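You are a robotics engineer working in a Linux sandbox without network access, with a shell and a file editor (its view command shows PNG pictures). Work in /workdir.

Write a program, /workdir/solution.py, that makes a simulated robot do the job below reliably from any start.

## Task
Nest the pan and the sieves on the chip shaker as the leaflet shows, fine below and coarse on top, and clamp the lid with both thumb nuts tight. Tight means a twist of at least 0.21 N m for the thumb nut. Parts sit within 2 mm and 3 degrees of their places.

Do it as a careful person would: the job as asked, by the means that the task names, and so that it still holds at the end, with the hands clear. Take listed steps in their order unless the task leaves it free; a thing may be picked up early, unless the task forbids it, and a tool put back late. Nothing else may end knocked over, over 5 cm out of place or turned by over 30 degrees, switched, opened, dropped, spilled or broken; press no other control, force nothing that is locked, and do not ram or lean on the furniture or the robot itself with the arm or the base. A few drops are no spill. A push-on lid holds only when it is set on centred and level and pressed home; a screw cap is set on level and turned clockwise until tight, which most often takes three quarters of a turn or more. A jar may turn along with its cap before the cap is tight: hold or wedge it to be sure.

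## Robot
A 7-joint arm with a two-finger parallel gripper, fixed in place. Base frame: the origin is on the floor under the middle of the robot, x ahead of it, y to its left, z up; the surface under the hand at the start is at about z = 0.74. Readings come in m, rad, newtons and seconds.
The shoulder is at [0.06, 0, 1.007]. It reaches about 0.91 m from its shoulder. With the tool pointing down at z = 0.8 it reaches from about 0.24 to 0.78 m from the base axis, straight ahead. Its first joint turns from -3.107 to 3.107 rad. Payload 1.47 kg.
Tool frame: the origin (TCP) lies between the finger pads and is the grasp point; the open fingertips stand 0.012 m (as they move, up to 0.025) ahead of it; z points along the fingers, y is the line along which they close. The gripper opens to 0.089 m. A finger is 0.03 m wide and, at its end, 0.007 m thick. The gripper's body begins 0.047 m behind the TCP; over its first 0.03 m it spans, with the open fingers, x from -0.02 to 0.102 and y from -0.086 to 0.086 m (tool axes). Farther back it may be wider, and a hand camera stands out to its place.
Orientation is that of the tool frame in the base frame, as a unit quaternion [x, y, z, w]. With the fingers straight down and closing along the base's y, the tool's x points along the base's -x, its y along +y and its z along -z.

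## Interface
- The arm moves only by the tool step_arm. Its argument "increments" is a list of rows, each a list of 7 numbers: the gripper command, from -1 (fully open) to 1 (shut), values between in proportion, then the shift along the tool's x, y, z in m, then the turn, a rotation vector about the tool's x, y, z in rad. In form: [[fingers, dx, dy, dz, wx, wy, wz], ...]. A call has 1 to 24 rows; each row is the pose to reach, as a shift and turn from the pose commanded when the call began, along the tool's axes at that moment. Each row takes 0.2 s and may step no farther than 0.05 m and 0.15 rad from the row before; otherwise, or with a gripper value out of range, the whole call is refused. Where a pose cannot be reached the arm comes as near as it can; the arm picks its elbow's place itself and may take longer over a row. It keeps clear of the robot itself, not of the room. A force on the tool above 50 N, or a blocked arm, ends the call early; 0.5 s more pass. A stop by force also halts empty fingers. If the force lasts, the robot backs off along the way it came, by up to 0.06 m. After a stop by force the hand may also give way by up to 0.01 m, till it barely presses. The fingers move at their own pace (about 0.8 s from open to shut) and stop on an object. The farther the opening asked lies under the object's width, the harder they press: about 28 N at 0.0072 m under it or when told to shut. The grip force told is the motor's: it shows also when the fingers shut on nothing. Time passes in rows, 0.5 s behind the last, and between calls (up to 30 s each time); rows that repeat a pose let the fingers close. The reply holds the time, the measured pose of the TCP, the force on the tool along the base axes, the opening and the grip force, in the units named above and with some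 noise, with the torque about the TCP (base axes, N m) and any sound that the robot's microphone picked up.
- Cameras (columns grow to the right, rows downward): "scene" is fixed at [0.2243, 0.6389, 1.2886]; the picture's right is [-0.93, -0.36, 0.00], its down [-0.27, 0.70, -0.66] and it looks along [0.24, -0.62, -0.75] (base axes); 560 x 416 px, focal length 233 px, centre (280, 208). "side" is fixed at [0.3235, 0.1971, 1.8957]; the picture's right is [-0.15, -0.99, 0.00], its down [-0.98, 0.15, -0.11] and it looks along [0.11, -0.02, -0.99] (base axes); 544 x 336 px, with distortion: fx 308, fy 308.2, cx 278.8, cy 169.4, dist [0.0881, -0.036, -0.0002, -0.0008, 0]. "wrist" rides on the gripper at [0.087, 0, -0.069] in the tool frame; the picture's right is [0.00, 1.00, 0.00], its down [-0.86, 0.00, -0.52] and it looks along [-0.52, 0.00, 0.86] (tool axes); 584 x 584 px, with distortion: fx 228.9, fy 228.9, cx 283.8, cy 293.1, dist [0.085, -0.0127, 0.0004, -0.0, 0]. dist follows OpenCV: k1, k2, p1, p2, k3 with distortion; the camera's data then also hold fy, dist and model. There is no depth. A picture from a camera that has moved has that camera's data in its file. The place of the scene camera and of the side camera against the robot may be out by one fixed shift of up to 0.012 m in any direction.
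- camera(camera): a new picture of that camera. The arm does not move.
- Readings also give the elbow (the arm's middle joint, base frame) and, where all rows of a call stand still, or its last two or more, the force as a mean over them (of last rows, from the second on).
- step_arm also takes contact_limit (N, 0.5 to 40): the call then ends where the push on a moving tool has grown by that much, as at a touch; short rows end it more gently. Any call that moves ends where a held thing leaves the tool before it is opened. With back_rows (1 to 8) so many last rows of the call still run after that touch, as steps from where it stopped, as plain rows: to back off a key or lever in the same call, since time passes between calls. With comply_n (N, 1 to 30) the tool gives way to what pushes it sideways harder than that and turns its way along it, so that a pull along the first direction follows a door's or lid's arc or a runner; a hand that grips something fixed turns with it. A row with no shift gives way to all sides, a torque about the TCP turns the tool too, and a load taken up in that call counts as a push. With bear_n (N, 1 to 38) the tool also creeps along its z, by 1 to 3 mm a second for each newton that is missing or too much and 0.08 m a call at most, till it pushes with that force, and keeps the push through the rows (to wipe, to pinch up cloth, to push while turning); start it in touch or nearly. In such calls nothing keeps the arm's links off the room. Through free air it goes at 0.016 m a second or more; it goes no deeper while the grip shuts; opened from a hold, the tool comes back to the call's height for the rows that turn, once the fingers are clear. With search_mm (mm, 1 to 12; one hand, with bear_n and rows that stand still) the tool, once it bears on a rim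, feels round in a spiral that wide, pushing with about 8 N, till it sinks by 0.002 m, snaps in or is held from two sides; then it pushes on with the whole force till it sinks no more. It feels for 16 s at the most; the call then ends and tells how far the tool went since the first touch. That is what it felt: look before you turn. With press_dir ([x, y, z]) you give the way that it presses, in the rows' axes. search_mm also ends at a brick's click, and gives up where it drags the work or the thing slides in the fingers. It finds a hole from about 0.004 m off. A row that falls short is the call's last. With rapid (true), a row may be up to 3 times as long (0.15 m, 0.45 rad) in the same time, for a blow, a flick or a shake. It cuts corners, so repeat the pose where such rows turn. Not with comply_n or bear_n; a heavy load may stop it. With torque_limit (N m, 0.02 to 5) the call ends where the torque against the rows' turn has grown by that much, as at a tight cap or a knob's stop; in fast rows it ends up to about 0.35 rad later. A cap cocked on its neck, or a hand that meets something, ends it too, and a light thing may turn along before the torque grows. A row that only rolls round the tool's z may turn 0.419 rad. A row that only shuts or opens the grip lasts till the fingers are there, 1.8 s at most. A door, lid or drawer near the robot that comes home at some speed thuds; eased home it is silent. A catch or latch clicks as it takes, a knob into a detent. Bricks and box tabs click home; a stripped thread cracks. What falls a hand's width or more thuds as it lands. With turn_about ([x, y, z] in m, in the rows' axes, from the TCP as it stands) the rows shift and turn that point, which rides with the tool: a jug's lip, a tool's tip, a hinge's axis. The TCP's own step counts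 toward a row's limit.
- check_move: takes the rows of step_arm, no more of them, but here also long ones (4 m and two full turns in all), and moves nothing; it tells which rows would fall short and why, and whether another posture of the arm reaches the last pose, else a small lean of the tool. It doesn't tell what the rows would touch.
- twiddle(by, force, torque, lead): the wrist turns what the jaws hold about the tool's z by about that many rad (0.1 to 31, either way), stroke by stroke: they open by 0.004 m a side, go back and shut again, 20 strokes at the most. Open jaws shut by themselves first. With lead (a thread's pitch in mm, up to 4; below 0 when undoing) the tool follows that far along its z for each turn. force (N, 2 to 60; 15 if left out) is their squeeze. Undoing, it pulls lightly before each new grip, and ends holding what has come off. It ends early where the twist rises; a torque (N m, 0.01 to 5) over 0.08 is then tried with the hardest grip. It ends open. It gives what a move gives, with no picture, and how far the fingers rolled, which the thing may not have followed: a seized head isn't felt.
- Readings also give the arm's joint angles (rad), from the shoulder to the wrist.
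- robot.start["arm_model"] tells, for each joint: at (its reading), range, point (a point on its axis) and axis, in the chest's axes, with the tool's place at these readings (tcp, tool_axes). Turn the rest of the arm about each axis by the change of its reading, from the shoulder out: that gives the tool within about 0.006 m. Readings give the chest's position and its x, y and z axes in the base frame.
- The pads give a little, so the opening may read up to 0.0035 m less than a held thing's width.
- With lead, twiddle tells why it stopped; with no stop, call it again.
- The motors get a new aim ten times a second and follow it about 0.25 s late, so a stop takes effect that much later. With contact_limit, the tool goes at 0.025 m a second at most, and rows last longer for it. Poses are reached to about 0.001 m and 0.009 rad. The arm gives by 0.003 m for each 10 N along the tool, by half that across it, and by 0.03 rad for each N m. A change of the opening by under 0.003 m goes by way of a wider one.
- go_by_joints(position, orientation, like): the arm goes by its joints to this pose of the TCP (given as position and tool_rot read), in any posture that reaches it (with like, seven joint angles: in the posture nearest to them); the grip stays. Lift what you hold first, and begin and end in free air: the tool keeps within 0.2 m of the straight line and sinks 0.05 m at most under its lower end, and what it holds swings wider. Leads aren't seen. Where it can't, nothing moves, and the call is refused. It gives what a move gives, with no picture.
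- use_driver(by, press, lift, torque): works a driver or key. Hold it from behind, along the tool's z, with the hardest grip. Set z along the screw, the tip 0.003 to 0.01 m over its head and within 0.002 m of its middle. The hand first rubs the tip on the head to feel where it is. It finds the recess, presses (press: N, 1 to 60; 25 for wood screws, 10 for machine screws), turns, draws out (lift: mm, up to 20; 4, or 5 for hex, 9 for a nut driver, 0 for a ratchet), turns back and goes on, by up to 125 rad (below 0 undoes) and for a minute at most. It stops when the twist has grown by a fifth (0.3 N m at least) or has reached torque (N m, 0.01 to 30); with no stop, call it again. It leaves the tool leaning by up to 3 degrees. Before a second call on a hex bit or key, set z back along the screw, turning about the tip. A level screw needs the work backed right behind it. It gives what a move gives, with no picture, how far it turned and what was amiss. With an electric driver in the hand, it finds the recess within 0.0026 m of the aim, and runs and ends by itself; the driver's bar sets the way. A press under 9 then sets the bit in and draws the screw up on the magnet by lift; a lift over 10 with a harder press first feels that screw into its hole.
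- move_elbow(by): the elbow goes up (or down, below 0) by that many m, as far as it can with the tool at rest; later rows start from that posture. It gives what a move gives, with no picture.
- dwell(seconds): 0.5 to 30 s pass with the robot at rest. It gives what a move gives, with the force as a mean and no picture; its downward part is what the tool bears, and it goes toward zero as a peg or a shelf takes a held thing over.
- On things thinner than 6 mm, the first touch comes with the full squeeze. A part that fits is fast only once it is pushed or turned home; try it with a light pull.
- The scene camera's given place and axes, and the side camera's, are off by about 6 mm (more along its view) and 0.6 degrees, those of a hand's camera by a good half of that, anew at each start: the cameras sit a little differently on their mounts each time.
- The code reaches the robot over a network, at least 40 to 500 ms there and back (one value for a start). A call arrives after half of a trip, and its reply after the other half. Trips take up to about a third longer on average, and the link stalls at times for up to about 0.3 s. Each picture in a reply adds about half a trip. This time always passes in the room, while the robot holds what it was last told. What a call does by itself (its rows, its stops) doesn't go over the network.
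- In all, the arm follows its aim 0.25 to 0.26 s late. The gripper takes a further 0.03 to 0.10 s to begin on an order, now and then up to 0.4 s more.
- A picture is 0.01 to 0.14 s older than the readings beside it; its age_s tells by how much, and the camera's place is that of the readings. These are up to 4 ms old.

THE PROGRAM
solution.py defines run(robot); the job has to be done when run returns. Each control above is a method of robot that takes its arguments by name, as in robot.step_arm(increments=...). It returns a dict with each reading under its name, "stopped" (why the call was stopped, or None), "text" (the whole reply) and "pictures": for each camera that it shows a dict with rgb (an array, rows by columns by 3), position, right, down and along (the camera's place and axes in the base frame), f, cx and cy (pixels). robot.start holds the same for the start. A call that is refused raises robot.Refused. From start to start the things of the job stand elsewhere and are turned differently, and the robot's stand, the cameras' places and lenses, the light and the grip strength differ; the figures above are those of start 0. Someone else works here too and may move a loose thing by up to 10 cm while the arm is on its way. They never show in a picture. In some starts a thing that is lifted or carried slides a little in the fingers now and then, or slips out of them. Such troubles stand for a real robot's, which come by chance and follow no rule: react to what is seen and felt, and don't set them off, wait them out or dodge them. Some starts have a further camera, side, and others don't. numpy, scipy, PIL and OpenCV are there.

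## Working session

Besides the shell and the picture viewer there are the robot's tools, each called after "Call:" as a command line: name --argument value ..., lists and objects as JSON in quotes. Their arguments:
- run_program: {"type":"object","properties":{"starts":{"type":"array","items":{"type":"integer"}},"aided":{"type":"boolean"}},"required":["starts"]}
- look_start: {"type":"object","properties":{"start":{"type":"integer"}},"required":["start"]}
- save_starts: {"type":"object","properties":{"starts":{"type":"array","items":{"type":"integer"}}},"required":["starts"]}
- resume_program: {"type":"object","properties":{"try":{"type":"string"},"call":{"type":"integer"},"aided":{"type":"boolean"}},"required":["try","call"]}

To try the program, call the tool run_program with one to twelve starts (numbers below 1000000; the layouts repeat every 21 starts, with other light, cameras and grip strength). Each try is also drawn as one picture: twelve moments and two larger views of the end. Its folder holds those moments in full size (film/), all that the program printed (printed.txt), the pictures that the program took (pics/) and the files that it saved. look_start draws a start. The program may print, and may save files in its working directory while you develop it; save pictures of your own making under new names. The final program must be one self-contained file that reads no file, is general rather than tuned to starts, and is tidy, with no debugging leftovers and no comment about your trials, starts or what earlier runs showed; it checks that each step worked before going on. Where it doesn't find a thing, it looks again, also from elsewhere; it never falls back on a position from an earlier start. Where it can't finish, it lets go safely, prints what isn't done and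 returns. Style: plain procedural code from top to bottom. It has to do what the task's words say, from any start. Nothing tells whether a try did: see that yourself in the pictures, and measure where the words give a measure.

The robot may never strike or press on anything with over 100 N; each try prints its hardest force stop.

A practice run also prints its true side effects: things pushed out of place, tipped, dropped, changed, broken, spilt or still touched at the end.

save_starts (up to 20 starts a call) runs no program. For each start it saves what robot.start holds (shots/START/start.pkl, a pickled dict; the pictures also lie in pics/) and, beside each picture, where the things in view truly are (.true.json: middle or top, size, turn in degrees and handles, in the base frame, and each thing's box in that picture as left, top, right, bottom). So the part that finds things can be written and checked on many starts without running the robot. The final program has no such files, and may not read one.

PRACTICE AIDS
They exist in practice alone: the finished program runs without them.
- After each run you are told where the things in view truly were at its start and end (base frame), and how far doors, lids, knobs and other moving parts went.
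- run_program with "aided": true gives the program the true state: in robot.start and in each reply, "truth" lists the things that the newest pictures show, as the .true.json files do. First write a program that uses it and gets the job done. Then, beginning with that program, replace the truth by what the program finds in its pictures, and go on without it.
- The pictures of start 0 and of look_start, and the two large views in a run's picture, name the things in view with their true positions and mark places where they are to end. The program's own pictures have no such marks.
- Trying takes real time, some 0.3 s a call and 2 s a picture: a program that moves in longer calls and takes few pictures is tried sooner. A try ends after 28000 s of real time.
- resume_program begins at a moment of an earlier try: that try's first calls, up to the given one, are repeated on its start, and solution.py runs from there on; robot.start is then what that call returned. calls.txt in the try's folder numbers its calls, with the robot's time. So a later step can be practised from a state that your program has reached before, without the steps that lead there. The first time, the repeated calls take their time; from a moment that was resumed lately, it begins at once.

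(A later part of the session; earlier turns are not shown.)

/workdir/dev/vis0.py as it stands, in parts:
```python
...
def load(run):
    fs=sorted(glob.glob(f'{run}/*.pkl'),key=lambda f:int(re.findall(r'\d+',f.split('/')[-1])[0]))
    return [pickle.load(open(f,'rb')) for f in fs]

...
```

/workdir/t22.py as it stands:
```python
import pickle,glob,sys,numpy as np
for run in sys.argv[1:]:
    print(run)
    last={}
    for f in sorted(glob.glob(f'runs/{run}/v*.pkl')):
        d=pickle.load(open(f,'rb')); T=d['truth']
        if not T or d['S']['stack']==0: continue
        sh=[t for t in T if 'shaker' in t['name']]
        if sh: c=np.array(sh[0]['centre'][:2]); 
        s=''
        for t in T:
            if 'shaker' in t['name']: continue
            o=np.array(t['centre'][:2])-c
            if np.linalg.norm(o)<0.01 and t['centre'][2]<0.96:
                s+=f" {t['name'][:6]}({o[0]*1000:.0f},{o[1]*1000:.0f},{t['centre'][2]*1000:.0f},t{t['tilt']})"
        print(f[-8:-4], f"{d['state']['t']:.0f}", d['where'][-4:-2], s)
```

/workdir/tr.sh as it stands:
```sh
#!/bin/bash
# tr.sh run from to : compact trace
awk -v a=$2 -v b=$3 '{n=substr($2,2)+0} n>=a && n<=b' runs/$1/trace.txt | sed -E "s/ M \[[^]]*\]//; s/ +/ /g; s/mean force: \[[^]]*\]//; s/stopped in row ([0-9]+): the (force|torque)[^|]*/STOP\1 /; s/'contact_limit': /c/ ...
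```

```bash
cd /workdir; grep -n "look 4[89]\|look 47\|look 43\|look 67" runs/023_start24/trace.txt | cut -c1-600; grep -n "> run_down\|< run_down\|turning_grip" runs/023_start24/trace.txt | cut -c1-200 | head; tail -12 runs/023_start24/trace.txt | cut -c1-250
```

```text
307: 285.5 #155    look 43  clamp lid[0.679, -0.291, 0.945]y-79.0t0
341: 309.9 #170     look 47  thumb nut[0.692, -0.362, 1.006]y58.0t1
348: 312.0 #172    look 48  thumb nut[0.693, -0.361, 0.966]y58.0t1
522: 586.5 #288     look 49  fine sieve[0.679, -0.292, 0.841]y-88.0t0 coarse sieve[0.68, -0.291, 0.909]y-160.0t0 clamp lid[0.68, -0.292, 0.945]y-79.0t0 thumb nut[0.693, -0.362, 0.944]y98.0t0
869: 953.6 #499  look 67 
361: 335.6 #180  > run_down [<0.6931 -0.3617 0.9411 y-75.6 t0.0>]
362: 335.6 #180   < turning_grip  = [<-0.0022 0.0000 0.0302 y0.0 t22.9 v>, 0.4808, -1.5192]
514: 582.3 #285  < run_down  = <0.6931 -0.3617 0.9339 y-65.3 t0.0>
563: 623.3 #309  > run_down [<0.6643 -0.2206 0.9408 y-91.2 t0.0>]
564: 623.3 #309   < turning_grip  = [<0.0000 0.0000 0.0262 y0.0 t0.0 v>, 1.5499, -2.2501]
642: 742.7 #364  < run_down  = <0.6643 -0.2206 0.9339 y-112.6 t0.0>
645: 742.7 #364    < turning_grip  = [<0.0000 0.0000 0.0262 y0.0 t0.0 v>, 1.5499, -2.2501]
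660: 755.2 #372    < turning_grip  = [<-0.0022 0.0000 0.0302 y0.0 t22.9 v>, 0.4808, -1.5192]
677: 773.5 #382    < turning_grip  = [<0.0000 0.0000 0.0262 y0.0 t0.0 v>, 1.5499, -2.2501]
694: 792.3 #392    < turning_grip  = [<-0.0022 0.0000 0.0302 y0.0 t22.9 v>, 0.4808, -1.5192]
 946.0 #493    step 2  <0.6914 -0.3618 0.9649 y5.3 t23.2 v> e [0.5, 0.1, 0.8] F [1.9, 0.3, 1.1] M [0.31, 0.02, 0.06] g 0.0285  mean force: [0.94, -0.2, 0.29]
 947.0 #494    step 14 {'torque_limit': 0.24033390092205098} <0.6913 -0.3618 0.9649 y4.7 t23.2 v> e [0.3, -0.7, 0.8] F [0.7, 2.0, 1.4] M [0.15, 0.11, 0.02] g 0.0285 stopped in row 2: the torque grew by the amount as 
 947.0 #494   < stroke  = [<0.6931 -0.3617 0.9339 y4.7 t0.0>, True]
 950.0 #495   step 11  <0.6908 -0.3604 0.9647 y-35.5 t23.0 v> e [-0.7, 0.4, 0.1] F [-2.8, 2.7, 1.2] M [0.05, 0.06, 0.35] g 0.0296  
 951.5 #496   step 2  <0.6915 -0.3610 0.9645 y-36.1 t23.1 v> e [0.0, -0.2, -0.1] F [-0.7, -0.5, -0.4] M [-0.03, 0.02, 0.03] g 0.0437  mean force: [-0.21, 0.53, 0.3]
 951.5 #496  < tighten  = True
 951.5 #497  TRUE [17.0, -136.0] True 26.9
 953.6 #498  step 4  <0.6910 -0.3612 1.0290 y-36.0 t23.0 v> e [-0.5, -0.4, 1.1] F [-0.3, -0.5, -0.1] M [0.02, -0.01, 0.0] g 0.0437  
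 953.6 #499  look 67 
 953.6 #499   < best_fit  = [<0.6801 -0.2896 0.9268 y-78.9 t3.0>, 0.6211]
 953.6 #499  < see_on_stack  = <0.6801 -0.2896 0.9268 y-78.9 t3.0>
 955.7 #500  step 2  <0.6910 -0.3612 1.0288 y-36.0 t23.0 v> e [-0.5, -0.4, 0.9] F [-0.2, 0.6, 0.3] M [0.02, -0.02, 0.02] g 0.0476  mean force: [-0.05, 0.12, 0.14]
```

```bash
cd /workdir; for s in 25 31; do tail -6 runs/023_start$s/trace.txt | cut -c1-250; done; ls runs/023_start24; cat runs/023_start24/printed.txt
```

```text
 734.0 #429  TRUE [-166.0, -82.0] True 27.8
 735.8 #430  step 4  <0.3071 -0.3998 1.0283 y-9.6 t0.0 v> e [-0.0, 0.5, -0.1] F [0.1, 0.8, -0.2] M [-0.02, -0.01, -0.01] g 0.0438  
 735.8 #431  look 65 
 735.8 #431   < best_fit  = [<0.2413 -0.3639 0.9269 y150.6 t2.2>, 0.6007]
 735.8 #431  < see_on_stack  = <0.2413 -0.3639 0.9269 y150.6 t2.2>
 737.6 #432  step 2  <0.3072 -0.3998 1.0280 y-9.5 t0.2 v> e [0.1, 0.5, -0.4] F [-0.5, -0.3, 0.2] M [0.0, -0.04, 0.01] g 0.0478  mean force: [-0.06, -0.03, 0.07]
1200.3 #670  TRUE [64.0, 177.0] True 20.6
1202.4 #671  step 4  <0.7472 -0.1256 1.0291 y4.8 t11.5 v> e [-0.5, 0.4, 0.7] F [0.2, 0.0, 0.4] M [0.03, -0.02, 0.01] g 0.0441  
1202.4 #672  look 78 
1202.4 #672   < best_fit  = [<0.6752 -0.1093 0.9234 y-12.9 t4.1>, 0.6209]
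1202.4 #672  < see_on_stack  = <0.6752 -0.1093 0.9234 y-12.9 t4.1>
1204.3 #673  step 2  <0.7472 -0.1256 1.0287 y4.7 t11.4 v> e [-0.5, 0.4, 0.3] F [0.5, -0.2, -0.2] M [0.01, -0.03, -0.02] g 0.0481  mean force: [0.14, -0.09, -0.01]
calls.txt
film
film.png
pics
printed.txt
solution.py
trace.txt
v000.pkl
v001.pkl
v002.pkl
v003.pkl
v004.pkl
v005.pkl
v006.pkl
v007.pkl
v008.pkl
v009.pkl
v010.pkl
v011.pkl
v012.pkl
v013.pkl
v014.pkl
v015.pkl
v016.pkl
v017.pkl
v018.pkl
v019.pkl
v020.pkl
v021.pkl
v022.pkl
v023.pkl
v024.pkl
v025.pkl
v026.pkl
v027.pkl
v028.pkl
v029.pkl
v030.pkl
v031.pkl
v032.pkl
v033.pkl
v034.pkl
v035.pkl
v036.pkl
v037.pkl
v038.pkl
v039.pkl
v040.pkl
v041.pkl
v042.pkl
v043.pkl
v044.pkl
v045.pkl
v046.pkl
v047.pkl
v048.pkl
v049.pkl
v050.pkl
v051.pkl
v052.pkl
v053.pkl
v054.pkl
v055.pkl
v056.pkl
v057.pkl
v058.pkl
v059.pkl
v060.pkl
v061.pkl
v062.pkl
v063.pkl
v064.pkl
v065.pkl
v066.pkl
v067.pkl
Stopped: the lid does not sit right. Not done: clamping the lid
end t 955.7 views 68 cpu 57
```

```bash
cd /workdir; ./tr.sh 023_start24 172 200 170; echo ...; ./tr.sh 023_start24 270 288 170
```

```text
 312.0 #172 look 48 thumb nut[0.693, -0.361, 0.966]y58.0t1
 312.0 #172 < best_fit = [<.6939 -.3604 .9576 y-16.6 t0.5>, .7640]
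 312.0 #172 load [-0.009 0. .0302] axis [ .2955 0. -.9553] True
 314.6 #173 step 6 <.6925 -.3618 .9803 y16.3 t17.2 v> e [-0.3, 0.0, -1.1] F [-0.4, 0.2, -0.6] g 0.029 
 316.5 #174 step 10 {c3} <.6933 -.3624 .9761 y16.2 t17.1 v> e [0.5, -0.6, 8.2] F [0.4, 1.0, -1.0] g 0.029 STOP5 
 326.7 #175 step 2 {'bear_n': 8, 'search_mm': 5} <.6923 -.3617 .9721 y15.9 t18.1 v> e [-0.9, 0.9, -4.3] F [0.5, -0.7, 0.0] g 0.029 stopped in row 2: it sank and bears aga
 328.6 #176 step 3 {c3} <.6923 -.3617 .9721 y15.9 t18.1 v> e [0.1, -0.1, 2.0] F [0.9, -0.5, 0.2] g 0.029 STOP3 
 332.0 #177 step 13 {t0.15} <.6927 -.3614 .9718 y-75.9 t18.2 v> e [-0.5, -0.7, -0.3] F [-2.1, -1.1, 0.1] g 0.029 
 333.9 #178 step 13 {c5} <.6926 -.3614 .9718 y-75.7 t18.1 v> e [-0.6, -0.7, -12.3] F [-1.0, -0.9, 0.1] g 0.029 STOP6 
 335.6 #179 step 2 <.6933 -.3609 .9715 y-75.7 t18.1 v> e [0.6, 0.4, -0.3] F [0.7, 0.1, 0.7] g .0484 
 335.6 #179 < start_nut = <.6931 -.3617 .9411 y-75.6 t0.0>
 335.6 #180 SEATYAW 5 90 [0.693, -0.362, 0.951]
 335.6 #180 < fit_part = <.6931 -.3617 .9411 y-75.6 t0.0>
 335.6 #180 > run_down [<.6931 -.3617 .9411 y-75.6 t0.0>]
 335.6 #180 < turning_grip = [<-.0022 .0000 .0302 y0.0 t22.9 v>, .4808, -1.5192]
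 337.4 #181 step 2 <.6939 -.3592 .9706 y-75.8 t22.9 v> e [1.4, 0.4, -0.7] F [-0.1, 0.2, 0.4] g .0484 
 337.4 #181 > stroke [<.6931 -.3617 .9411 y-75.6 t0.0>, [<-.0022 .0000 .0302 y0.0 t22.9 v>, .4808, -1.5192], 35.9491, .2800, .2000]
 340.9 #182 step 13 <.6917 -.3618 .9713 y14.4 t22.9 v> e [0.8, 0.5, 0.0] F [0.3, -1.2, 0.1] g .0484 
 342.7 #183 step 2 <.6918 -.3619 .9713 y14.4 t22.9 v> e [0.9, 0.4, 0.0] F [0.8, -2.2, 0.5] g .0289 
 346.3 #184 step 14 {t.2570209319488343} <.6925 -.3609 .9707 y-87.4 t23.1 v> e [-0.5, -1.4, -0.6] F [0.0, -1.7, 0.5] g .0289 
 346.3 #184 < stroke = [<.6931 -.3617 .9407 y-87.0 t0.0>, False]
 347.7 #185 step 2 <.6937 -.3593 .9718 y-87.0 t22.8 v> e [0.7, 0.2, 0.5] F [0.2, -0.1, -0.5] g .0443 
 347.7 #185 > stroke [<.6931 -.3617 .9407 y-87.0 t0.0>, [<-.0022 .0000 .0302 y0.0 t22.9 v>, .4808, -1.5192], 34.1783, .2800, .2000]
 351.1 #186 step 13 <.6908 -.3615 .9711 y2.8 t22.8 v> e [-0.1, 0.3, -0.2] F [1.0, -0.2, -0.2] g .0443 
 352.7 #187 step 2 <.6909 -.3618 .9714 y2.8 t22.8 v> e [0.0, 0.0, 0.1] F [0.2, -1.4, 0.9] g .0287 
 356.1 #188 step 13 {t.14692305028819785} <.6928 -.3600 .9710 y-87.4 t22.9 v> e [-0.2, -0.5, -0.3] F [-2.4, -1.7, 1.2] g .0287 
 356.1 #188 < stroke = [<.6931 -.3617 .9404 y-87.0 t0.0>, False]
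 357.6 #189 step 2 <.6939 -.3589 .9710 y-87.0 t22.9 v> e [0.9, 0.6, -0.3] F [0.4, 0.2, -1.1] g .0446 
 357.6 #189 > stroke [<.6931 -.3617 .9404 y-87.0 t0.0>, [<-.0022 .0000 .0302 y0.0 t22.9 v>, .4808, -1.5192], 32.6075, .2800, .2000]
 361.0 #190 step 13 <.6919 -.3612 .9715 y2.9 t23.0 v> e [1.0, 0.6, 0.2] F [0.6, 0.2, -0.5] g .0446 
 362.2 #191 step 2 <.6919 -.3615 .9707 y2.9 t23.0 v> e [1.0, 0.3, 0.1] F [-0.5, -0.3, 0.4] g .0446 
 364.0 #192 step 2 <.6918 -.3620 .9708 y2.9 t23.0 v> e [0.9, -0.2, 0.2] F [0.9, -1.8, 0.1] g .0288 
 367.4 #193 step 13 {t.22742586999753533} <.6928 -.3610 .9703 y-87.0 t23.3 v> e [-0.2, -1.5, -0.3] F [-1.3, -2.9, 0.6] g .0288 
 367.4 #193 < stroke = [<.6931 -.3617 .9401 y-87.0 t0.0>, False]
 368.8 #194 step 2 <.6936 -.3587 .9701 y-87.0 t22.9 v> e [0.6, 0.8, -0.5] F [-0.6, -0.1, 0.9] g .0444 
 368.8 #194 > stroke [<.6931 -.3617 .9401 y-87.0 t0.0>, [<-.0022 .0000 .0302 y0.0 t22.9 v>, .4808, -1.5192], 31.0367, .2800, .2000]
 372.2 #195 step 13 <.6916 -.3609 .9700 y2.9 t22.8 v> e [0.7, 0.9, -0.6] F [1.3, 0.2, -0.5] g .0444 
 373.8 #196 step 2 <.6915 -.3619 .9702 y2.8 t22.8 v> e [0.6, -0.1, -0.4] F [0.9, -2.0, 0.5] g 0.029 
 377.2 #197 step 13 {t.2066588858330623} <.6929 -.3603 .9699 y-87.4 t22.9 v> e [-0.1, -0.8, -0.7] F [-2.2, -2.4, 0.5] g 0.029 
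 377.2 #197 < stroke = [<.6931 -.3617 .9398 y-87.0 t0.0>, False]
 378.7 #198 step 2 <.6938 -.3589 .9705 y-87.1 t22.9 v> e [0.8, 0.6, -0.1] F [0.2, 0.9, -0.3] g .0446 
 378.7 #198 > stroke [<.6931 -.3617 .9398 y-87.0 t0.0>, [<-.0022 .0000 .0302 y0.0 t22.9 v>, .4808, -1.5192], 29.4659, .2800, .2000]
 382.1 #199 step 13 <.6910 -.3615 .9707 y3.2 t23.1 v> e [0.1, 0.3, 0.1] F [0.4, -0.2, 0.7] g .0446 
 383.3 #200 step 2 <.6911 -.3610 .9698 y3.0 t23.1 v> e [0.2, 0.8, -0.2] F [-0.8, 0.5, -0.2] g .0446 
...
 547.9 #270 step 13 {t.23156899582757423} <.6926 -.3607 .9656 y-87.1 t23.3 v> e [-0.4, -1.2, -0.0] F [-3.4, -1.3, 0.6] g .0293 
 547.9 #270 < stroke = [<.6931 -.3617 .9348 y-87.0 t0.0>, False]
 549.5 #271 step 2 <.6938 -.3593 .9646 y-86.6 t23.2 v> e [0.8, 0.2, -1.0] F [0.3, -0.1, 0.2] g .0446 
 549.5 #271 > stroke [<.6931 -.3617 .9348 y-87.0 t0.0>, [<-.0022 .0000 .0302 y0.0 t22.9 v>, .4808, -1.5192], 4.3332, .2800, .2000]
 552.9 #272 step 13 <.6916 -.3621 .9652 y3.3 t22.8 v> e [0.7, -0.3, -0.4] F [-0.5, 0.6, -0.2] g .0446 
 554.1 #273 step 2 <.6918 -.3621 .9646 y3.2 t22.8 v> e [0.9, -0.3, -0.4] F [0.5, 0.4, 0.8] g .0446 
 555.8 #274 step 2 <.6919 -.3620 .9649 y3.2 t22.8 v> e [1.0, -0.2, -0.1] F [0.6, -0.1, 0.4] g .0292 
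 560.4 #275 step 13 {t.18970732623629233} <.6928 -.3608 .9648 y-87.2 t22.8 v> e [-0.2, -1.3, -0.2] F [-2.7, -1.2, -1.2] g .0292 
 560.4 #275 < stroke = [<.6931 -.3617 .9345 y-87.0 t0.0>, False]
 561.8 #276 step 2 <.6947 -.3599 .9646 y-86.7 t22.8 v> e [1.7, -0.4, -0.4] F [0.0, 0.0, 0.2] g .0444 
 561.8 #276 > stroke [<.6931 -.3617 .9345 y-87.0 t0.0>, [<-.0022 .0000 .0302 y0.0 t22.9 v>, .4808, -1.5192], 2.7624, .2800, .2000]
 565.2 #277 step 13 <.6917 -.3622 .9644 y3.2 t23.0 v> e [0.8, -0.4, -0.6] F [-0.3, -1.4, -0.6] g .0444 
 566.8 #278 step 2 <.6918 -.3620 .9648 y3.0 t23.0 v> e [0.9, -0.2, -0.2] F [0.3, 0.7, 0.3] g .0294 
 570.2 #279 step 13 {t.2108123537349203} <.6927 -.3609 .9645 y-87.0 t22.8 v> e [-0.3, -1.4, -0.5] F [-2.6, 0.0, 0.1] g .0294 
 570.2 #279 < stroke = [<.6931 -.3617 .9342 y-87.0 t0.0>, False]
 571.6 #280 step 2 <.6939 -.3594 .9646 y-87.0 t22.9 v> e [0.9, 0.1, -0.4] F [-0.1, -0.3, 0.2] g .0444 
 571.6 #280 > stroke [<.6931 -.3617 .9342 y-87.0 t0.0>, [<-.0022 .0000 .0302 y0.0 t22.9 v>, .4808, -1.5192], 1.1916, .2800, .2000]
 575.1 #281 step 13 <.6920 -.3626 .9649 y3.3 t23.0 v> e [1.1, -0.8, -0.1] F [-0.7, 0.5, 0.3] g .0444 
 576.3 #282 step 2 <.6911 -.3620 .9638 y3.2 t23.0 v> e [0.2, -0.2, -0.6] F [-0.7, -0.4, 1.0] g .0444 
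 577.9 #283 step 2 <.6916 -.3617 .9650 y3.2 t23.1 v> e [0.7, 0.1, 0.6] F [0.1, 0.3, 2.1] g .0294 
 580.7 #284 step 10 {t.23044644596646446} <.6921 -.3607 .9647 y-65.2 t23.0 v> e [-0.1, -1.0, 0.3] F [-0.6, -1.1, 2.1] g .0294 
 580.7 #284 < stroke = [<.6931 -.3617 .9339 y-65.3 t0.0>, False]
 582.3 #285 step 2 <.6926 -.3599 .9637 y-65.2 t23.0 v> e [0.4, -0.2, -0.7] F [-0.1, -0.2, -0.8] g .0446 
 582.3 #285 < run_down = <.6931 -.3617 .9339 y-65.3 t0.0>
 582.3 #285 > fit_part [6]
 582.3 #285 > fetch [nut, <.6643 -.2206 .9414 y-78.5 t0.0>, <.6643 -.2206 .9414 y-78.5 t0.0>]
 582.3 #285 > locate [nut, <.6643 -.2206 .9414 y-78.5 t0.0>, <.6643 -.2206 .9414 y-78.5 t0.0>]
 582.3 #285 < choose_grip [nut, <.4540 -.1360 .7379 y6.8 t0.0>, <.6643 -.2206 .9414 y-78.5 t0.0>] = way(<.4540 -.1360 .7641 y-23.2 t0.0 v> c0.024)
 582.3 #285 < plan [nut, <.4540 -.1360 .7379 y6.8 t0.0>, <.6643 -.2206 .9414 y-78.5 t0.0>] = way(<.4540 -.1360 .7641 y-23.2 t0.0 v> c0.024)
 584.1 #286 step 4 <.6936 -.3597 1.0271 y-65.2 t23.0 v> e [1.4, 0.0, -0.8] F [0.0, -0.2, 0.1] g .0446 
 586.5 #287 go_b 0 <.4535 -.1360 1.0272 y-23.3 t0.0 v> e [-0.5, -0.0, -0.7] F [0.5, 0.2, 0.3] g .0446 
 586.5 #288 look 49 fine sieve[0.679, -0.292, 0.841]y-88.0t0 coarse sieve[0.68, -0.291, 0.909]y-160.0t0 clamp lid[0.68, -0.292, 0.945]y-79.0t0 thumb nut[0.693, -0.362, 0.
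 586.5 #288 < note_parts = [[nut, <.4539 -.1353 .7379 y4.6 t0.0>]]
 586.5 #288 < locate = <.4539 -.1353 .7379 y4.6 t0.0>
 586.5 #288 < choose_grip [nut, <.4539 -.1353 .7379 y4.6 t0.0>, <.6643 -.2206 .9414 y-78.5 t0.0>] = way(<.4539 -.1353 .7641 y-25.4 t0.0 v> c0.024)
 586.5 #288 < plan [nut, <.4539 -.1353 .7379 y4.6 t0.0>, <.6643 -.2206 .9414 y-78.5 t0.0>] = way(<.4539 -.1353 .7641 y-25.4 t0.0 v> c0.024)
 586.5 #288 > grasp [nut, <.4539 -.1353 .7379 y4.6 t0.0>, way(<.4539 -.1353 .7641 y-25.4 t0.0 v> c0.024)]
```

```bash
cd /workdir; cat > t26.py <<'E'
import pickle,glob,sys,numpy as np
names=['catch pan','fine sieve','medium sieve','coarse sieve','clamp lid']
rows=[]
for run in sorted(sum((glob.glob(a) for a in sys.argv[1:]),[])):
    st={}; cur={}
    for f in sorted(glob.glob(f'{run}/v*.pkl')):
        d=pickle.load(open(f,'rb')); T=d['truth']
        if not T: continue
        for t in T: cur[t['name']]=np.array(t['centre'][:2])*1000
        if 'chip shaker' not in cur or any(n not in cur for n in names): continue
        off=np.array([cur[n]-cur['chip shaker'] for n in names]+[cur['chip shaker']])
        if d['S']['lid'] is not None and 'a' not in st: st['a']=off
        if 'tighten' in d['where'] and 'b' not in st: st['b']=off
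        st['c']=off
    if 'b' not in st: continue
    fm=lambda o:' '.join(f'{x:.0f},{y:.0f}' for x,y in np.round(o)+0)
    print(run[5:].ljust(12),fm(st['a'][:5]),'| run',fm(st['b']-st['a']),'| tight',fm(st['c']-st['b']))
    rows.append([st['a'],st['b'],st['c']])
R=np.array(rows)
for k,n in enumerate('abc'): print(n,'rms radial',np.sqrt(np.maximum((R[:,k,:5]**2).sum(2).mean(0)-1/3,0)).round(2))
print('flip run',np.abs(R[:,1]-R[:,0]).mean((0,2)).round(2),'tight',np.abs(R[:,2]-R[:,1]).mean((0,2)).round(2))
E
python3 t26.py 'runs/020*' 'runs/023*'
```

```text
020_start0   -1,0 -1,0 0,0 0,0 -1,0 | run 0,0 0,0 0,0 0,0 0,1 0,0 | tight 0,0 0,0 0,0 0,0 0,0 0,0
020_start10  0,-1 1,0 1,0 1,0 2,0 | run 0,0 0,0 0,0 0,0 0,0 0,0 | tight 0,0 0,0 0,0 0,0 0,0 0,0
020_start12  1,0 1,0 0,0 0,0 -1,1 | run 0,0 0,0 0,0 0,0 0,0 0,0 | tight 0,0 0,0 0,0 0,0 0,0 0,0
020_start15  1,0 1,1 1,0 1,0 0,-1 | run 0,0 0,0 0,0 0,0 0,1 0,0 | tight 0,0 0,0 0,0 0,0 0,0 0,0
020_start3   0,-1 0,-1 1,0 1,0 1,1 | run 0,0 0,0 0,0 0,0 0,0 0,0 | tight 0,0 0,0 0,0 0,0 0,0 0,0
020_start6   0,0 0,0 1,0 1,-1 1,1 | run 0,0 0,-1 0,0 0,0 0,-1 0,0 | tight 0,0 0,0 0,0 0,0 0,0 0,0
023_start21  0,0 0,0 0,0 1,0 0,1 | run 0,0 0,0 0,0 0,0 0,0 0,0 | tight 0,0 0,0 0,0 0,0 0,0 0,0
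023_start22  1,1 1,0 1,1 1,0 1,0 | run 0,0 0,0 1,-1 0,0 0,0 0,0 | tight 0,0 0,0 0,0 1,0 0,0 0,0
023_start23  0,0 0,0 0,0 0,0 -1,0 | run 0,0 0,0 0,0 0,0 0,0 0,0 | tight 0,0 0,0 0,0 0,0 0,0 0,0
023_start24  0,0 1,0 1,0 1,1 1,0 | run 0,0 0,-1 0,0 1,-1 1,-1 0,0 | tight 0,0 0,0 0,0 0,0 0,0 0,0
023_start25  -1,-1 0,0 0,-1 0,-1 -1,0 | run 0,0 0,0 -1,1 -1,2 0,1 0,0 | tight 0,0 0,0 0,0 0,0 0,0 0,0
023_start26  1,0 0,1 0,1 1,1 0,0 | run 0,0 0,0 0,0 0,0 0,0 0,0 | tight 0,0 0,0 0,0 0,0 0,0 0,0
023_start31  1,-1 0,0 0,0 0,0 0,-1 | run 0,0 0,0 0,0 1,0 1,2 0,0 | tight 0,0 0,0 0,0 0,0 0,0 0,0
023_start37  0,0 0,0 0,0 0,1 0,0 | run 0,0 0,0 0,0 0,0 0,0 0,0 | tight 0,0 0,0 0,0 0,0 0,0 0,0
a rms radial [0.72 0.56 0.56 0.77 0.98]
b rms radial [0.72 0.67 0.67 0.94 1.14]
c rms radial [0.72 0.67 0.67 1.05 1.14]
flip run [0.   0.07 0.14 0.21 0.32 0.  ] tight [0.   0.   0.   0.04 0.   0.  ]
```

```bash
cd /workdir; python3 t22.py 023_start25 | awk '{k=$0; sub(/^[^]]*\]/,"",k); if (k!=p) print; p=k}' | tail -6; python3 t22.py 023_start31 | awk '{k=$0; sub(/^[^]]*\]/,"",k); if (k!=p) print; p=k}' | tail -4; grep -n "! \|> fit_part\|> run_down\|< run_down" runs/023_start25/trace.txt | cut -c1-150 | tail -22
```

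```text
v029 171 ['stack', 'insert']  catch (-1,-1,807,t0) fine s(0,0,841,t0) medium(0,-1,895,t0)
v030 178 ['fit_part', 'stack']  catch (-1,-1,807,t0) fine s(0,0,841,t0) medium(0,-1,875,t0)
v035 202 ['stack', 'insert']  catch (-1,-1,807,t0) fine s(0,0,841,t0) medium(0,-1,875,t0) coarse(1,1,929,t0)
v036 209 ['fit_part', 'stack']  catch (-1,-1,807,t0) fine s(0,0,841,t0) medium(0,-1,875,t0) coarse(0,-1,909,t0)
v042 240 ['fit_part', 'stack']  catch (-1,-1,807,t0) fine s(0,0,841,t0) medium(0,-1,875,t0) coarse(0,-1,909,t0) clamp (-1,0,945,t0)
v048 390 ['fetch', 'locate']  catch (-1,-1,807,t0) fine s(0,0,841,t0) medium(-1,0,875,t0) coarse(-1,1,909,t0) clamp (-1,1,945,t0)
v028 169 ['stack', 'insert']  catch (1,-1,807,t0) fine s(0,0,841,t0) medium(0,0,875,t0) coarse(1,0,929,t0)
v029 177 ['fit_part', 'stack']  catch (1,-1,807,t0) fine s(0,0,841,t0) medium(0,0,875,t0) coarse(0,-1,909,t0)
v035 212 ['fit_part', 'stack']  catch (1,-1,807,t0) fine s(0,0,841,t0) medium(0,0,875,t0) coarse(0,0,909,t0) clamp (0,-1,945,t0)
v041 504 ['fetch', 'locate']  catch (1,-1,807,t0) fine s(0,0,841,t0) medium(0,0,875,t0) coarse(1,0,909,t0) clamp (1,1,945,t0)
26:  31.4 #14   > fit_part [0]
54:  59.0 #27     ! bring Lost()
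55:  59.0 #27    ! stack Lost()
56:  59.0 #27   ! fit_part Lost()
59:  60.5 #28   > fit_part [0]
111:  97.2 #50   > fit_part [1]
158: 129.0 #70   > fit_part [2]
182: 148.0 #81     ! grasp Lost()
183: 148.0 #81    ! fetch Lost()
184: 148.0 #81   ! fit_part Lost()
187: 149.5 #82   > fit_part [2]
234: 178.4 #102  > fit_part [3]
281: 209.2 #122  > fit_part [4]
329: 240.4 #143  > fit_part [5]
376: 276.9 #166  > run_down [<0.3071 -0.4002 0.9413 y-129.5 t0.0>]
455: 385.5 #221  < run_down  = <0.3071 -0.4002 0.9344 y-150.9 t0.0>
456: 385.5 #221  > fit_part [6]
505: 441.6 #246  > run_down [<0.1799 -0.3326 0.9413 y-141.3 t0.0>]
584: 551.2 #301  < run_down  = <0.1799 -0.3326 0.9344 y-162.7 t0.0>
```

```bash
cd /workdir; ./tr.sh 023_start25 150 170 190; echo ...; ./tr.sh 023_start25 208 222 170; ./tr.sh 023_start25 20 30 250
```

```text
 249.8 #150 step 2 <.3166 -.5587 .7995 y-65.6 t0.1 v> e [0.2, -0.3, -0.1] F [-0.9, 0.0, -0.9] g .0477 
 252.3 #151 step 9 {c4} <.3164 -.5586 .7643 y-65.6 t0.1 v> e [0.0, -0.2, -0.3] F [-0.2, -0.6, -0.8] g .0477 
 253.8 #152 step 2 <.3164 -.5587 .7652 y-65.6 t0.1 v> e [0.0, -0.3, 0.6] F [0.8, -0.2, 1.7] g .0289 
 255.5 #153 step 5 <.3160 -.5584 .8191 y-65.6 t0.1 v> e [-0.4, 0.0, -0.5] F [1.1, 0.3, -0.7] g .0289 
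 255.5 #154 look 45 thumb nut[0.316, -0.559, 0.802]y129.0t1
 255.5 #154 < best_fit = [<.3162 -.5589 .7928 y-65.3 t1.8>, .8043]
 255.5 #154 load [-.0003 0. .0268] axis [ 0. 0. -1.] True
 258.1 #155 step 8 <.3162 -.5586 1.0289 y-65.1 t0.3 v> e [-0.6, 0.0, 0.5] F [-0.5, 0.5, -0.8] g .0289 
 258.1 #155 > start_nut [5]
 258.1 #155 > bring [5]
 261.2 #156 go_b 0 <.3071 -.3996 1.0284 y50.6 t0.2 v> e [-0.1, 0.4, -0.0] F [-0.4, 0.4, -0.3] g .0289 
 261.2 #157 look 46 thumb nut[0.307, -0.4, 1.011]y-115.0t1
 261.2 #157 < best_fit = [<.3075 -.3991 1.0028 y50.4 t0.7>, .8206]
 261.2 #157 load [-.0003 0. .0268] axis [ 0. 0. -1.] True
 261.2 #157 < best_fit = [<.2429 -.3663 .7384 y-28.0 t0.0>, .7076]
 261.2 #157 < shaker_stays = True
 261.2 #157 < bring = <.3071 -.4002 .9419 y50.5 t0.0>
 262.9 #158 step 3 <.3069 -.3998 .9850 y50.6 t0.2 v> e [-0.3, 0.2, 0.8] F [0.0, -0.5, -0.3] g .0289 
 262.9 #159 look 47 thumb nut[0.307, -0.4, 0.968]y-115.0t1
 262.9 #159 < best_fit = [<.3072 -.3994 .9593 y50.2 t0.8>, .8219]
 262.9 #159 load [-.0003 0. .0268] axis [ 0. 0. -1.] True
 264.4 #160 step 2 <.3068 -.4002 .9776 y50.6 t0.2 v> e [-0.4, -0.2, 0.4] F [0.5, -0.3, -0.7] g .0289 
 266.7 #161 step 10 {c3} <.3070 -.4001 .9686 y50.6 t0.2 v> e [-0.2, -0.1, 4.9] F [0.1, 0.4, 0.4] g .0289 STOP8 
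 268.2 #162 step 4 {c3} <.3070 -.4001 .9686 y50.6 t0.2 v> e [0.0, 0.1, 2.1] F [0.3, 0.4, -0.1] g .0289 STOP4 
 273.7 #163 step 24 {t0.15} <.3074 -.3997 .9679 y-129.4 t0.3 v> e [0.4, 0.5, -0.7] F [0.0, 0.6, -2.5] g .0289 
 275.4 #164 step 14 {c5} <.3074 -.3997 .9679 y-129.4 t0.3 v> e [0.4, 0.5, -12.7] F [-0.6, 1.6, -2.0] g .0289 STOP5 
 276.9 #165 step 2 <.3070 -.4008 .9678 y-129.4 t0.3 v> e [-0.5, -0.9, -0.7] F [0.6, 0.0, -0.9] g .0479 
 276.9 #165 < start_nut = <.3071 -.4002 .9413 y-129.5 t0.0>
 276.9 #166 SEATYAW 5 245 [0.307, -0.4, 0.951]
 276.9 #166 < fit_part = <.3071 -.4002 .9413 y-129.5 t0.0>
 276.9 #166 > run_down [<.3071 -.4002 .9413 y-129.5 t0.0>]
 276.9 #166 < turning_grip = [<.0000 .0000 .0262 y0.0 t0.0 v>, .8818, -2.9182]
 278.4 #167 step 2 <.3074 -.4005 .9666 y-129.3 t0.3 v> e [0.3, -0.3, -0.9] F [-0.5, 1.1, -0.8] g .0479 
 278.4 #167 > stroke [<.3071 -.4002 .9413 y-129.5 t0.0>, [<.0000 .0000 .0262 y0.0 t0.0 v>, .8818, -2.9182], 34.4075, .2800, .2000]
 280.7 #168 step 8 <.3068 -.4003 .9674 y20.7 t0.3 v> e [-0.3, -0.1, -0.1] F [0.2, -0.1, 0.1] g .0479 
 282.4 #169 step 2 <.3067 -.4001 .9674 y20.6 t0.4 v> e [-0.4, 0.1, -0.1] F [-0.4, 0.7, -0.3] g .0287 
 285.6 #170 step 13 {t.1902140299565292} <.3073 -.3999 .9670 y-159.9 t0.2 v> e [0.2, 0.3, -0.5] F [2.9, 1.4, -0.8] g .0287 
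 285.6 #170 < stroke = [<.3071 -.4002 .9407 y-159.5 t0.0>, False]
...
 359.3 #208 step 2 <.3072 -.4003 .9629 y20.1 t0.2 v> e [0.1, -0.1, 0.4] F [0.8, 0.4, -0.7] g .0438 
 361.0 #209 step 2 <.3071 -.4001 .9629 y20.6 t0.2 v> e [0.0, 0.1, 0.4] F [-0.8, 2.2, -0.1] g .0287 
 364.3 #210 step 13 {t.24984457918907485} <.3073 -.3999 .9624 y-159.7 t0.0 v> e [0.2, 0.3, -0.1] F [1.1, 2.3, 1.0] g .0287 
 364.3 #210 < stroke = [<.3071 -.4002 .9357 y-159.5 t0.0>, False]
 365.6 #211 step 2 <.3069 -.4004 .9627 y-159.4 t0.1 v> e [-0.2, -0.2, 0.2] F [-0.4, 0.5, 0.1] g .0438 
 365.6 #211 > stroke [<.3071 -.4002 .9357 y-159.5 t0.0>, [<.0000 .0000 .0262 y0.0 t0.0 v>, .8818, -2.9182], 6.1332, .2800, .2000]
 368.1 #212 step 9 <.3069 -.4004 .9628 y20.4 t0.1 v> e [-0.2, -0.2, 0.3] F [-0.6, -0.4, 0.0] g .0438 
 369.1 #213 step 2 <.3070 -.4005 .9616 y20.5 t0.1 v> e [-0.1, -0.3, -0.2] F [-0.1, -0.1, 0.2] g .0438 
 370.6 #214 step 2 <.3069 -.4002 .9617 y20.5 t0.1 v> e [-0.2, 0.0, -0.1] F [-0.2, 1.8, -0.5] g .0288 
 373.9 #215 step 13 {t.1603044561660444} <.3077 -.3998 .9612 y-160.0 t0.2 v> e [0.6, 0.4, -0.6] F [3.8, 0.0, 0.2] g .0288 
 373.9 #215 < stroke = [<.3071 -.4002 .9350 y-159.5 t0.0>, False]
 375.2 #216 step 2 <.3062 -.4005 .9622 y-159.4 t0.2 v> e [-0.9, -0.3, 0.4] F [-0.2, 0.0, -1.0] g .0439 
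 375.2 #216 > stroke [<.3071 -.4002 .9350 y-159.5 t0.0>, [<.0000 .0000 .0262 y0.0 t0.0 v>, .8818, -2.9182], 2.9916, .2800, .2000]
 377.7 #217 step 9 <.3070 -.4000 .9620 y20.6 t0.0 v> e [-0.1, 0.2, 0.2] F [-0.6, 0.5, -0.2] g .0439 
 378.8 #218 step 2 <.3070 -.3999 .9609 y20.5 t0.0 v> e [-0.1, 0.3, -0.3] F [-0.8, -0.4, 0.1] g .0439 
 380.3 #219 step 2 <.3070 -.3999 .9610 y20.5 t0.0 v> e [-0.1, 0.3, -0.2] F [-0.1, 1.0, -0.3] g .0286 
 384.2 #220 step 12 {t.2000392929925243} <.3070 -.3999 .9608 y-151.1 t0.1 v> e [-0.1, 0.3, -0.4] F [0.7, 3.2, 0.7] g .0286 
 384.2 #220 < stroke = [<.3071 -.4002 .9344 y-150.9 t0.0>, False]
 385.5 #221 step 2 <.3067 -.4004 .9612 y-151.1 t0.1 v> e [-0.4, -0.2, -0.0] F [-1.0, 0.0, 0.2] g 0.044 
 385.5 #221 < run_down = <.3071 -.4002 .9344 y-150.9 t0.0>
 385.5 #221 > fit_part [6]
 385.5 #221 > fetch [nut, <.1799 -.3326 .9419 y-28.0 t0.0>, <.1799 -.3326 .9419 y-28.0 t0.0>]
 385.5 #221 > locate [nut, <.1799 -.3326 .9419 y-28.0 t0.0>, <.1799 -.3326 .9419 y-28.0 t0.0>]
 385.5 #221 < choose_grip [nut, <.4001 -.5997 .7384 y-3.9 t0.0>, <.1799 -.3326 .9419 y-28.0 t0.0>] = way(<.4001 -.5997 .7646 y-63.9 t0.0 v> c0.024)
 385.5 #221 < plan [nut, <.4001 -.5997 .7384 y-3.9 t0.0>, <.1799 -.3326 .9419 y-28.0 t0.0>] = way(<.4001 -.5997 .7646 y-63.9 t0.0 v> c0.024)
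 387.1 #222 step 4 <.3064 -.4007 1.0285 y-151.1 t0.0 v> e [-0.7, -0.5, 0.1] F [1.2, -0.1, -0.6] g 0.044 
 46.7 #20 look 7 
 46.7 #20 < best_fit = [<.6153 -.5094 .7384 y-0.1 t0.0>, .7110]
 48.2 #21 step 2 <.5671 -.4961 .8173 y-105.0 t5.6 v> e [-0.4, 0.5, -0.1] F [1.0, 0.8, -0.5] g .0341 
 50.6 #22 step 9 {c4} <.5673 -.4967 .7826 y-105.1 t5.6 v> e [-0.2, -0.1, 0.2] F [0.4, -0.3, 0.5] g .0341 
 52.3 #23 step 2 <.5672 -.4966 .7821 y-105.0 t5.5 v> e [-0.3, 0.0, -0.3] F [-0.1, 0.9, 0.8] g .0048 
 54.0 #24 step 5 <.5672 -.4966 .8381 y-105.1 t5.5 v> e [-0.3, 0.0, 0.7] F [-0.3, 0.5, -0.5] g .0048 
 54.0 #25 look 8 catch pan[0.616, -0.509, 0.821]y-176.0t5
 54.0 #25 < best_fit = [<.6183 -.5090 .7991 y-105.0 t5.5>, .6862]
 54.0 #25 load [-.0013 -.0486 .0438] axis [ .0052 -.0004 -1. ] True
 56.7 #26 step 8 <.5671 -.4971 1.0295 y-104.7 t14.1 v> e [-0.1, 0.3, 1.1] F [0.0, 0.2, -0.7] g .0048 
 56.7 #26 > stack [0]
 56.7 #26 > bring [0]
 59.0 #27 go_b 0 <.3843 -.4907 1.0481 y-58.0 t7.2 v> e [150.7, -76.7, 19.7] F [-1.4, -2.2, 2.6] g 0.0 the held thing left the tool; the commanded pose i heard: thud
 59.0 #27 ! bring Lost()
 59.0 #27 ! stack Lost()
 59.0 #27 ! fit_part Lost()
 59.0 #27 > get_clear [pan]
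 60.5 #28 step 2 <.3876 -.4894 1.0475 y-58.0 t7.4 v> e [3.0, 1.0, 0.2] F [-0.7, 0.1, 0.2] g .0298 
 60.5 #28 > fit_part [0]
 60.5 #28 > fetch [pan, <.2435 -.3664 .7844 y-28.0 t0.0>, <.2435 -.3664 .7844 y-28.0 t0.0>]
 60.5 #28 > locate [pan, <.2435 -.3664 .7844 y-28.0 t0.0>, <.2435 -.3664 .7844 y-28.0 t0.0>]
 60.5 #28 < choose_grip [pan, <.4300 -.4632 .7384 y0.0 t0.0>, <.2435 -.3664 .7844 y-28.0 t0.0>] = way(<.3871 -.4880 .7824 y-60.0 t0.0 v> c0.039)
 60.5 #28 < plan [pan, <.4300 -.4632 .7384 y0.0 t0.0>, <.2435 -.3664 .7844 y-28.0 t0.0>] = way(<.3871 -.4880 .7824 y-60.0 t0.0 v> c0.039)
 63.3 #29 go_b 0 <.3869 -.4881 1.0287 y-60.0 t0.2 v> e [-0.2, -0.1, 0.3] F [0.4, -0.7, 0.0] g .0298 
 63.3 #30 look 9 catch pan[0.611, -0.516, 0.761]y-168.0t0
 63.3 #30 < note_parts = [[pan, <.6115 -.5167 .7384 y-0.0 t0.0>], [medium sieve, <.2647 -.6773 .7384 y-0.0 t0.0>], [coarse sieve, <.5088 -.3727 .7384 y0.0 t0.0>], [lid, <.4732 -.1488 .7384 y65.3 t0.0>], [nut, <.3169 -.5585 .7384 y-6.4 t0.0>], [nut, <
 63.3 #30 < choose_grip [pan, <.6115 -.5167 .7384 y-0.0 t0.0>, <.2435 -.3664 .7844 y-28.0 t0.0>] = way(<.5637 -.5038 .7824 y-105.0 t5.7 v> c0.036)
 63.3 #30 < plan [pan, <.6115 -.5167 .7384 y-0.0 t0.0>, <.2435 -.3664 .7844 y-28.0 t0.0>] = way(<.5637 -.5038 .7824 y-105.0 t5.7 v> c0.036)
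```

```bash
cd /workdir; for f in runs/*/trace.txt; do n=$(grep -n "left the tool\|heard" $f | cut -d: -f1); for k in $n; do echo "== $f"; sed -n "$((k-8)),${k}p" $f | grep " step \| go_b\|look" | tail -3 | sed -E "s/ M \[[^]]*\]//; s/ +/ /g" | cut -c1-200; done; done 2>/dev/null | head -70; ls runs | wc -l
```

```text
== runs/012_start5/trace.txt
 350.1 #215 step 4 {'contact_limit': 3} <0.5792 -0.1467 0.9728 y93.8 t3.7 v> F [-0.6, 0.0, 0.8] g 0.0293 j3 0.042 stopped in row 4: the force on the tool changed by as much as was aske 
 355.6 #216 step 24 {'torque_limit': 0.15} <0.5778 -0.1535 0.9726 y-86.0 t3.6 v> F [0.2, -0.5, -0.1] g 0.0293 j3 -0.236 
 357.3 #217 step 2 <0.5778 -0.1535 0.9726 y-86.0 t3.6 v> F [0.0, 0.1, 0.7] g 0.0479 j3 -0.236 mean force: [-0.26, -0.16, -0.12] | heard: thud
== runs/012_start5/trace.txt
 397.4 #244 step 4 {'contact_limit': 3} <0.4397 -0.1796 0.9762 y83.5 t8.4 v> F [-0.2, -0.2, -0.9] g 0.0294 j3 0.01 
 403.0 #245 step 24 {'torque_limit': 0.15} <0.4371 -0.1924 0.9758 y-96.3 t8.4 v> F [0.8, -0.4, -1.3] g 0.0294 j3 0.38 
 404.5 #246 step 2 <0.4372 -0.1924 0.9758 y-96.3 t8.4 v> F [1.2, 0.3, 0.0] g 0.0481 j3 0.38 mean force: [-0.04, -0.08, -0.18] | heard: thud
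== runs/012_start5/trace.txt
 509.7 #296 step 2 <0.4395 -0.1864 0.9618 y79.3 t0.2 v> F [-4.4, -27.1, 26.2] g 0.0457 j3 -0.024 
 511.7 #297 step 2 <0.4428 -0.1865 0.9638 y79.3 t1.2 v> F [1.5, -26.3, 28.9] g 0.0303 j3 -0.023 mean force: [-0.28, -26.49, 28.06]
 513.5 #298 step 13 {'torque_limit': 0.28} <0.4359 -0.1925 0.9654 y71.4 t1.3 v> F [-8.0, -6.3, 5.2] g 0.0077 j3 -0.024 stopped in row 5: the held thing left the tool; the commanded pose is 
== runs/012_start5/trace.txt
 511.7 #297 step 2 <0.4428 -0.1865 0.9638 y79.3 t1.2 v> F [1.5, -26.3, 28.9] g 0.0303 j3 -0.023 mean force: [-0.28, -26.49, 28.06]
 513.5 #298 step 13 {'torque_limit': 0.28} <0.4359 -0.1925 0.9654 y71.4 t1.3 v> F [-8.0, -6.3, 5.2] g 0.0077 j3 -0.024 stopped in row 5: the held thing left the tool; the commanded pose is 
 515.5 #299 step 2 <0.4359 -0.1925 0.9654 y71.4 t1.1 v> F [-0.7, -1.1, 0.2] g 0.0447 j3 -0.023 mean force: [-0.06, -0.05, 0.27]
== runs/012_start5/trace.txt
 667.0 #370 step 2 <0.5795 -0.1488 0.9612 y76.6 t0.3 v> F [-6.4, 23.9, 25.5] g 0.0458 j3 0.021 
 669.0 #371 step 2 <0.5762 -0.1511 0.9645 y76.7 t0.3 v> F [-18.2, 23.6, 31.8] g 0.0292 j3 0.017 mean force: [-13.63, 23.45, 28.95]
 670.6 #372 step 13 {'torque_limit': 0.28} <0.5805 -0.1463 0.9662 y71.9 t0.2 v> F [-2.7, 4.7, 6.5] g 0.0077 j3 0.012 stopped in row 4: the held thing left the tool; the commanded pose is 
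== runs/012_start5/trace.txt
 669.0 #371 step 2 <0.5762 -0.1511 0.9645 y76.7 t0.3 v> F [-18.2, 23.6, 31.8] g 0.0292 j3 0.017 mean force: [-13.63, 23.45, 28.95]
 670.6 #372 step 13 {'torque_limit': 0.28} <0.5805 -0.1463 0.9662 y71.9 t0.2 v> F [-2.7, 4.7, 6.5] g 0.0077 j3 0.012 stopped in row 4: the held thing left the tool; the commanded pose is 
 672.6 #373 step 2 <0.5804 -0.1463 0.9662 y72.2 t0.3 v> F [0.0, 0.5, -0.6] g 0.0444 j3 0.012 mean force: [-0.09, 0.2, 0.02]
== runs/012_start5/trace.txt
 715.1 #398 step 2 <0.4365 -0.1834 0.9604 y65.9 t0.7 v> F [-37.2, 2.2, 11.9] g 0.0363 j3 -0.094 mean force: [-34.11, 1.29, 9.57]
 718.5 #399 step 13 {'torque_limit': 0.28} <0.4430 -0.1857 0.9580 y31.6 t0.8 v> F [-21.3, -8.5, -0.8] g 0.0 j3 -0.061 
 720.5 #400 step 13 {'torque_limit': 0.28} <0.4426 -0.1841 0.9582 y20.6 t0.2 v> F [0.2, -1.0, 0.5] g 0.0 j3 -0.049 stopped in row 6: the held thing left the tool; the commanded pose is 
== runs/012_start5/trace.txt
 718.5 #399 step 13 {'torque_limit': 0.28} <0.4430 -0.1857 0.9580 y31.6 t0.8 v> F [-21.3, -8.5, -0.8] g 0.0 j3 -0.061 
 720.5 #400 step 13 {'torque_limit': 0.28} <0.4426 -0.1841 0.9582 y20.6 t0.2 v> F [0.2, -1.0, 0.5] g 0.0 j3 -0.049 stopped in row 6: the held thing left the tool; the commanded pose is 
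 722.3 #401 step 2 <0.4430 -0.1864 0.9581 y20.2 t0.4 v> F [1.1, -3.9, 0.5] g 0.0446 j3 -0.052 mean force: [1.52, -4.3, -0.11]
== runs/014_start10/trace.txt
 316.6 #197 step 9 {'contact_limit': 4} <0.4162 -0.2402 0.7709 y16.0 t28.8 v> F [0.7, -0.5, 0.5] g 0.0488 j3 -0.061 
 318.1 #198 step 2 <0.4161 -0.2402 0.7710 y16.0 t28.8 v> F [0.2, -0.6, 0.7] g 0.0287 j3 -0.061 mean force: [0.06, -0.16, 0.16]
 320.2 #199 step 5 <0.4165 -0.2404 0.8261 y16.0 t28.8 v> F [0.0, 0.1, 0.5] g 0.0 j3 -0.099 stopped in row 5: the held thing left the tool; the commanded pose is 
== runs/014_start10/trace.txt
 411.1 #245 go_b 0 <0.3850 -0.3799 1.1200 y-49.2 t20.3 v> F [-0.2, 0.1, -0.4] g 0.0289 j3 -0.005 
 411.1 #246 look 74 thumb nut[0.384, -0.379, 1.095]y116.0t8
 413.8 #247 go_b 0 <0.5529 -0.0801 1.1199 y-9.2 t20.1 v> F [0.1, -0.5, -0.2] g 0.0003 j3 0.002 the held thing left the tool; the commanded pose is now the measured o heard: thud
== runs/016_start10/trace.txt
 235.6 #150 step 5 <0.5175 -0.3202 0.8242 y-34.5 t11.5 v> e [0.0, -0.2, 0.6] F [-0.1, -0.3, -0.6] g 0.0289 
 235.6 #151 look 43 thumb nut[0.519, -0.321, 0.804]y40.0t0
 238.3 #152 step 8 <0.5174 -0.3188 1.0302 y-34.0 t11.7 v> e [-0.7, 1.2, 0.3] F [-0.1, -1.0, 0.1] g 0.0001 stopped in row 8: the held thing left the tool; th heard: thud
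== runs/020_start6/trace.txt
 457.4 #278 step 5 <0.4228 -0.1542 0.8226 y-19.3 t0.0 v> e [-0.5, 1.3, -0.5] F [-0.5, -1.7, 0.3] g 0.0288 
 457.4 #279 look 59 thumb nut[0.423, -0.154, 0.803]y176.0t1
 460.4 #280 step 8 <0.4247 -0.1528 1.0324 y-19.9 t0.2 v> e [-0.3, 1.5, 2.3] F [-0.5, 0.1, 0.5] g 0.0 stopped in row 8: the held thing left the tool; th heard: thud
== runs/023_start25/trace.txt
 54.0 #25 look 8 catch pan[0.616, -0.509, 0.821]y-176.0t5
 56.7 #26 step 8 <0.5671 -0.4971 1.0295 y-104.7 t14.1 v> e [-0.1, 0.3, 1.1] F [0.0, 0.2, -0.7] g 0.0048 
 59.0 #27 go_b 0 <0.3843 -0.4907 1.0481 y-58.0 t7.2 v> e [150.7, -76.7, 19.7] F [-1.4, -2.2, 2.6] g 0.0 the held thing left the tool; the commanded pose i heard: thud
== runs/023_start25/trace.txt
 145.3 #79 step 5 <0.2998 -0.6415 0.8370 y-45.0 t0.1 v> e [-0.3, 0.2, -0.4] F [-0.2, 0.9, -1.5] g 0.005 
 145.3 #80 look 24 medium sieve[0.266, -0.676, 0.816]y36.0t0
 148.0 #81 step 8 <0.3004 -0.6422 1.0288 y-44.9 t9.1 v> e [0.4, 0.4, 0.4] F [-1.4, 0.3, -0.2] g 0.0 heard: thud
65
```

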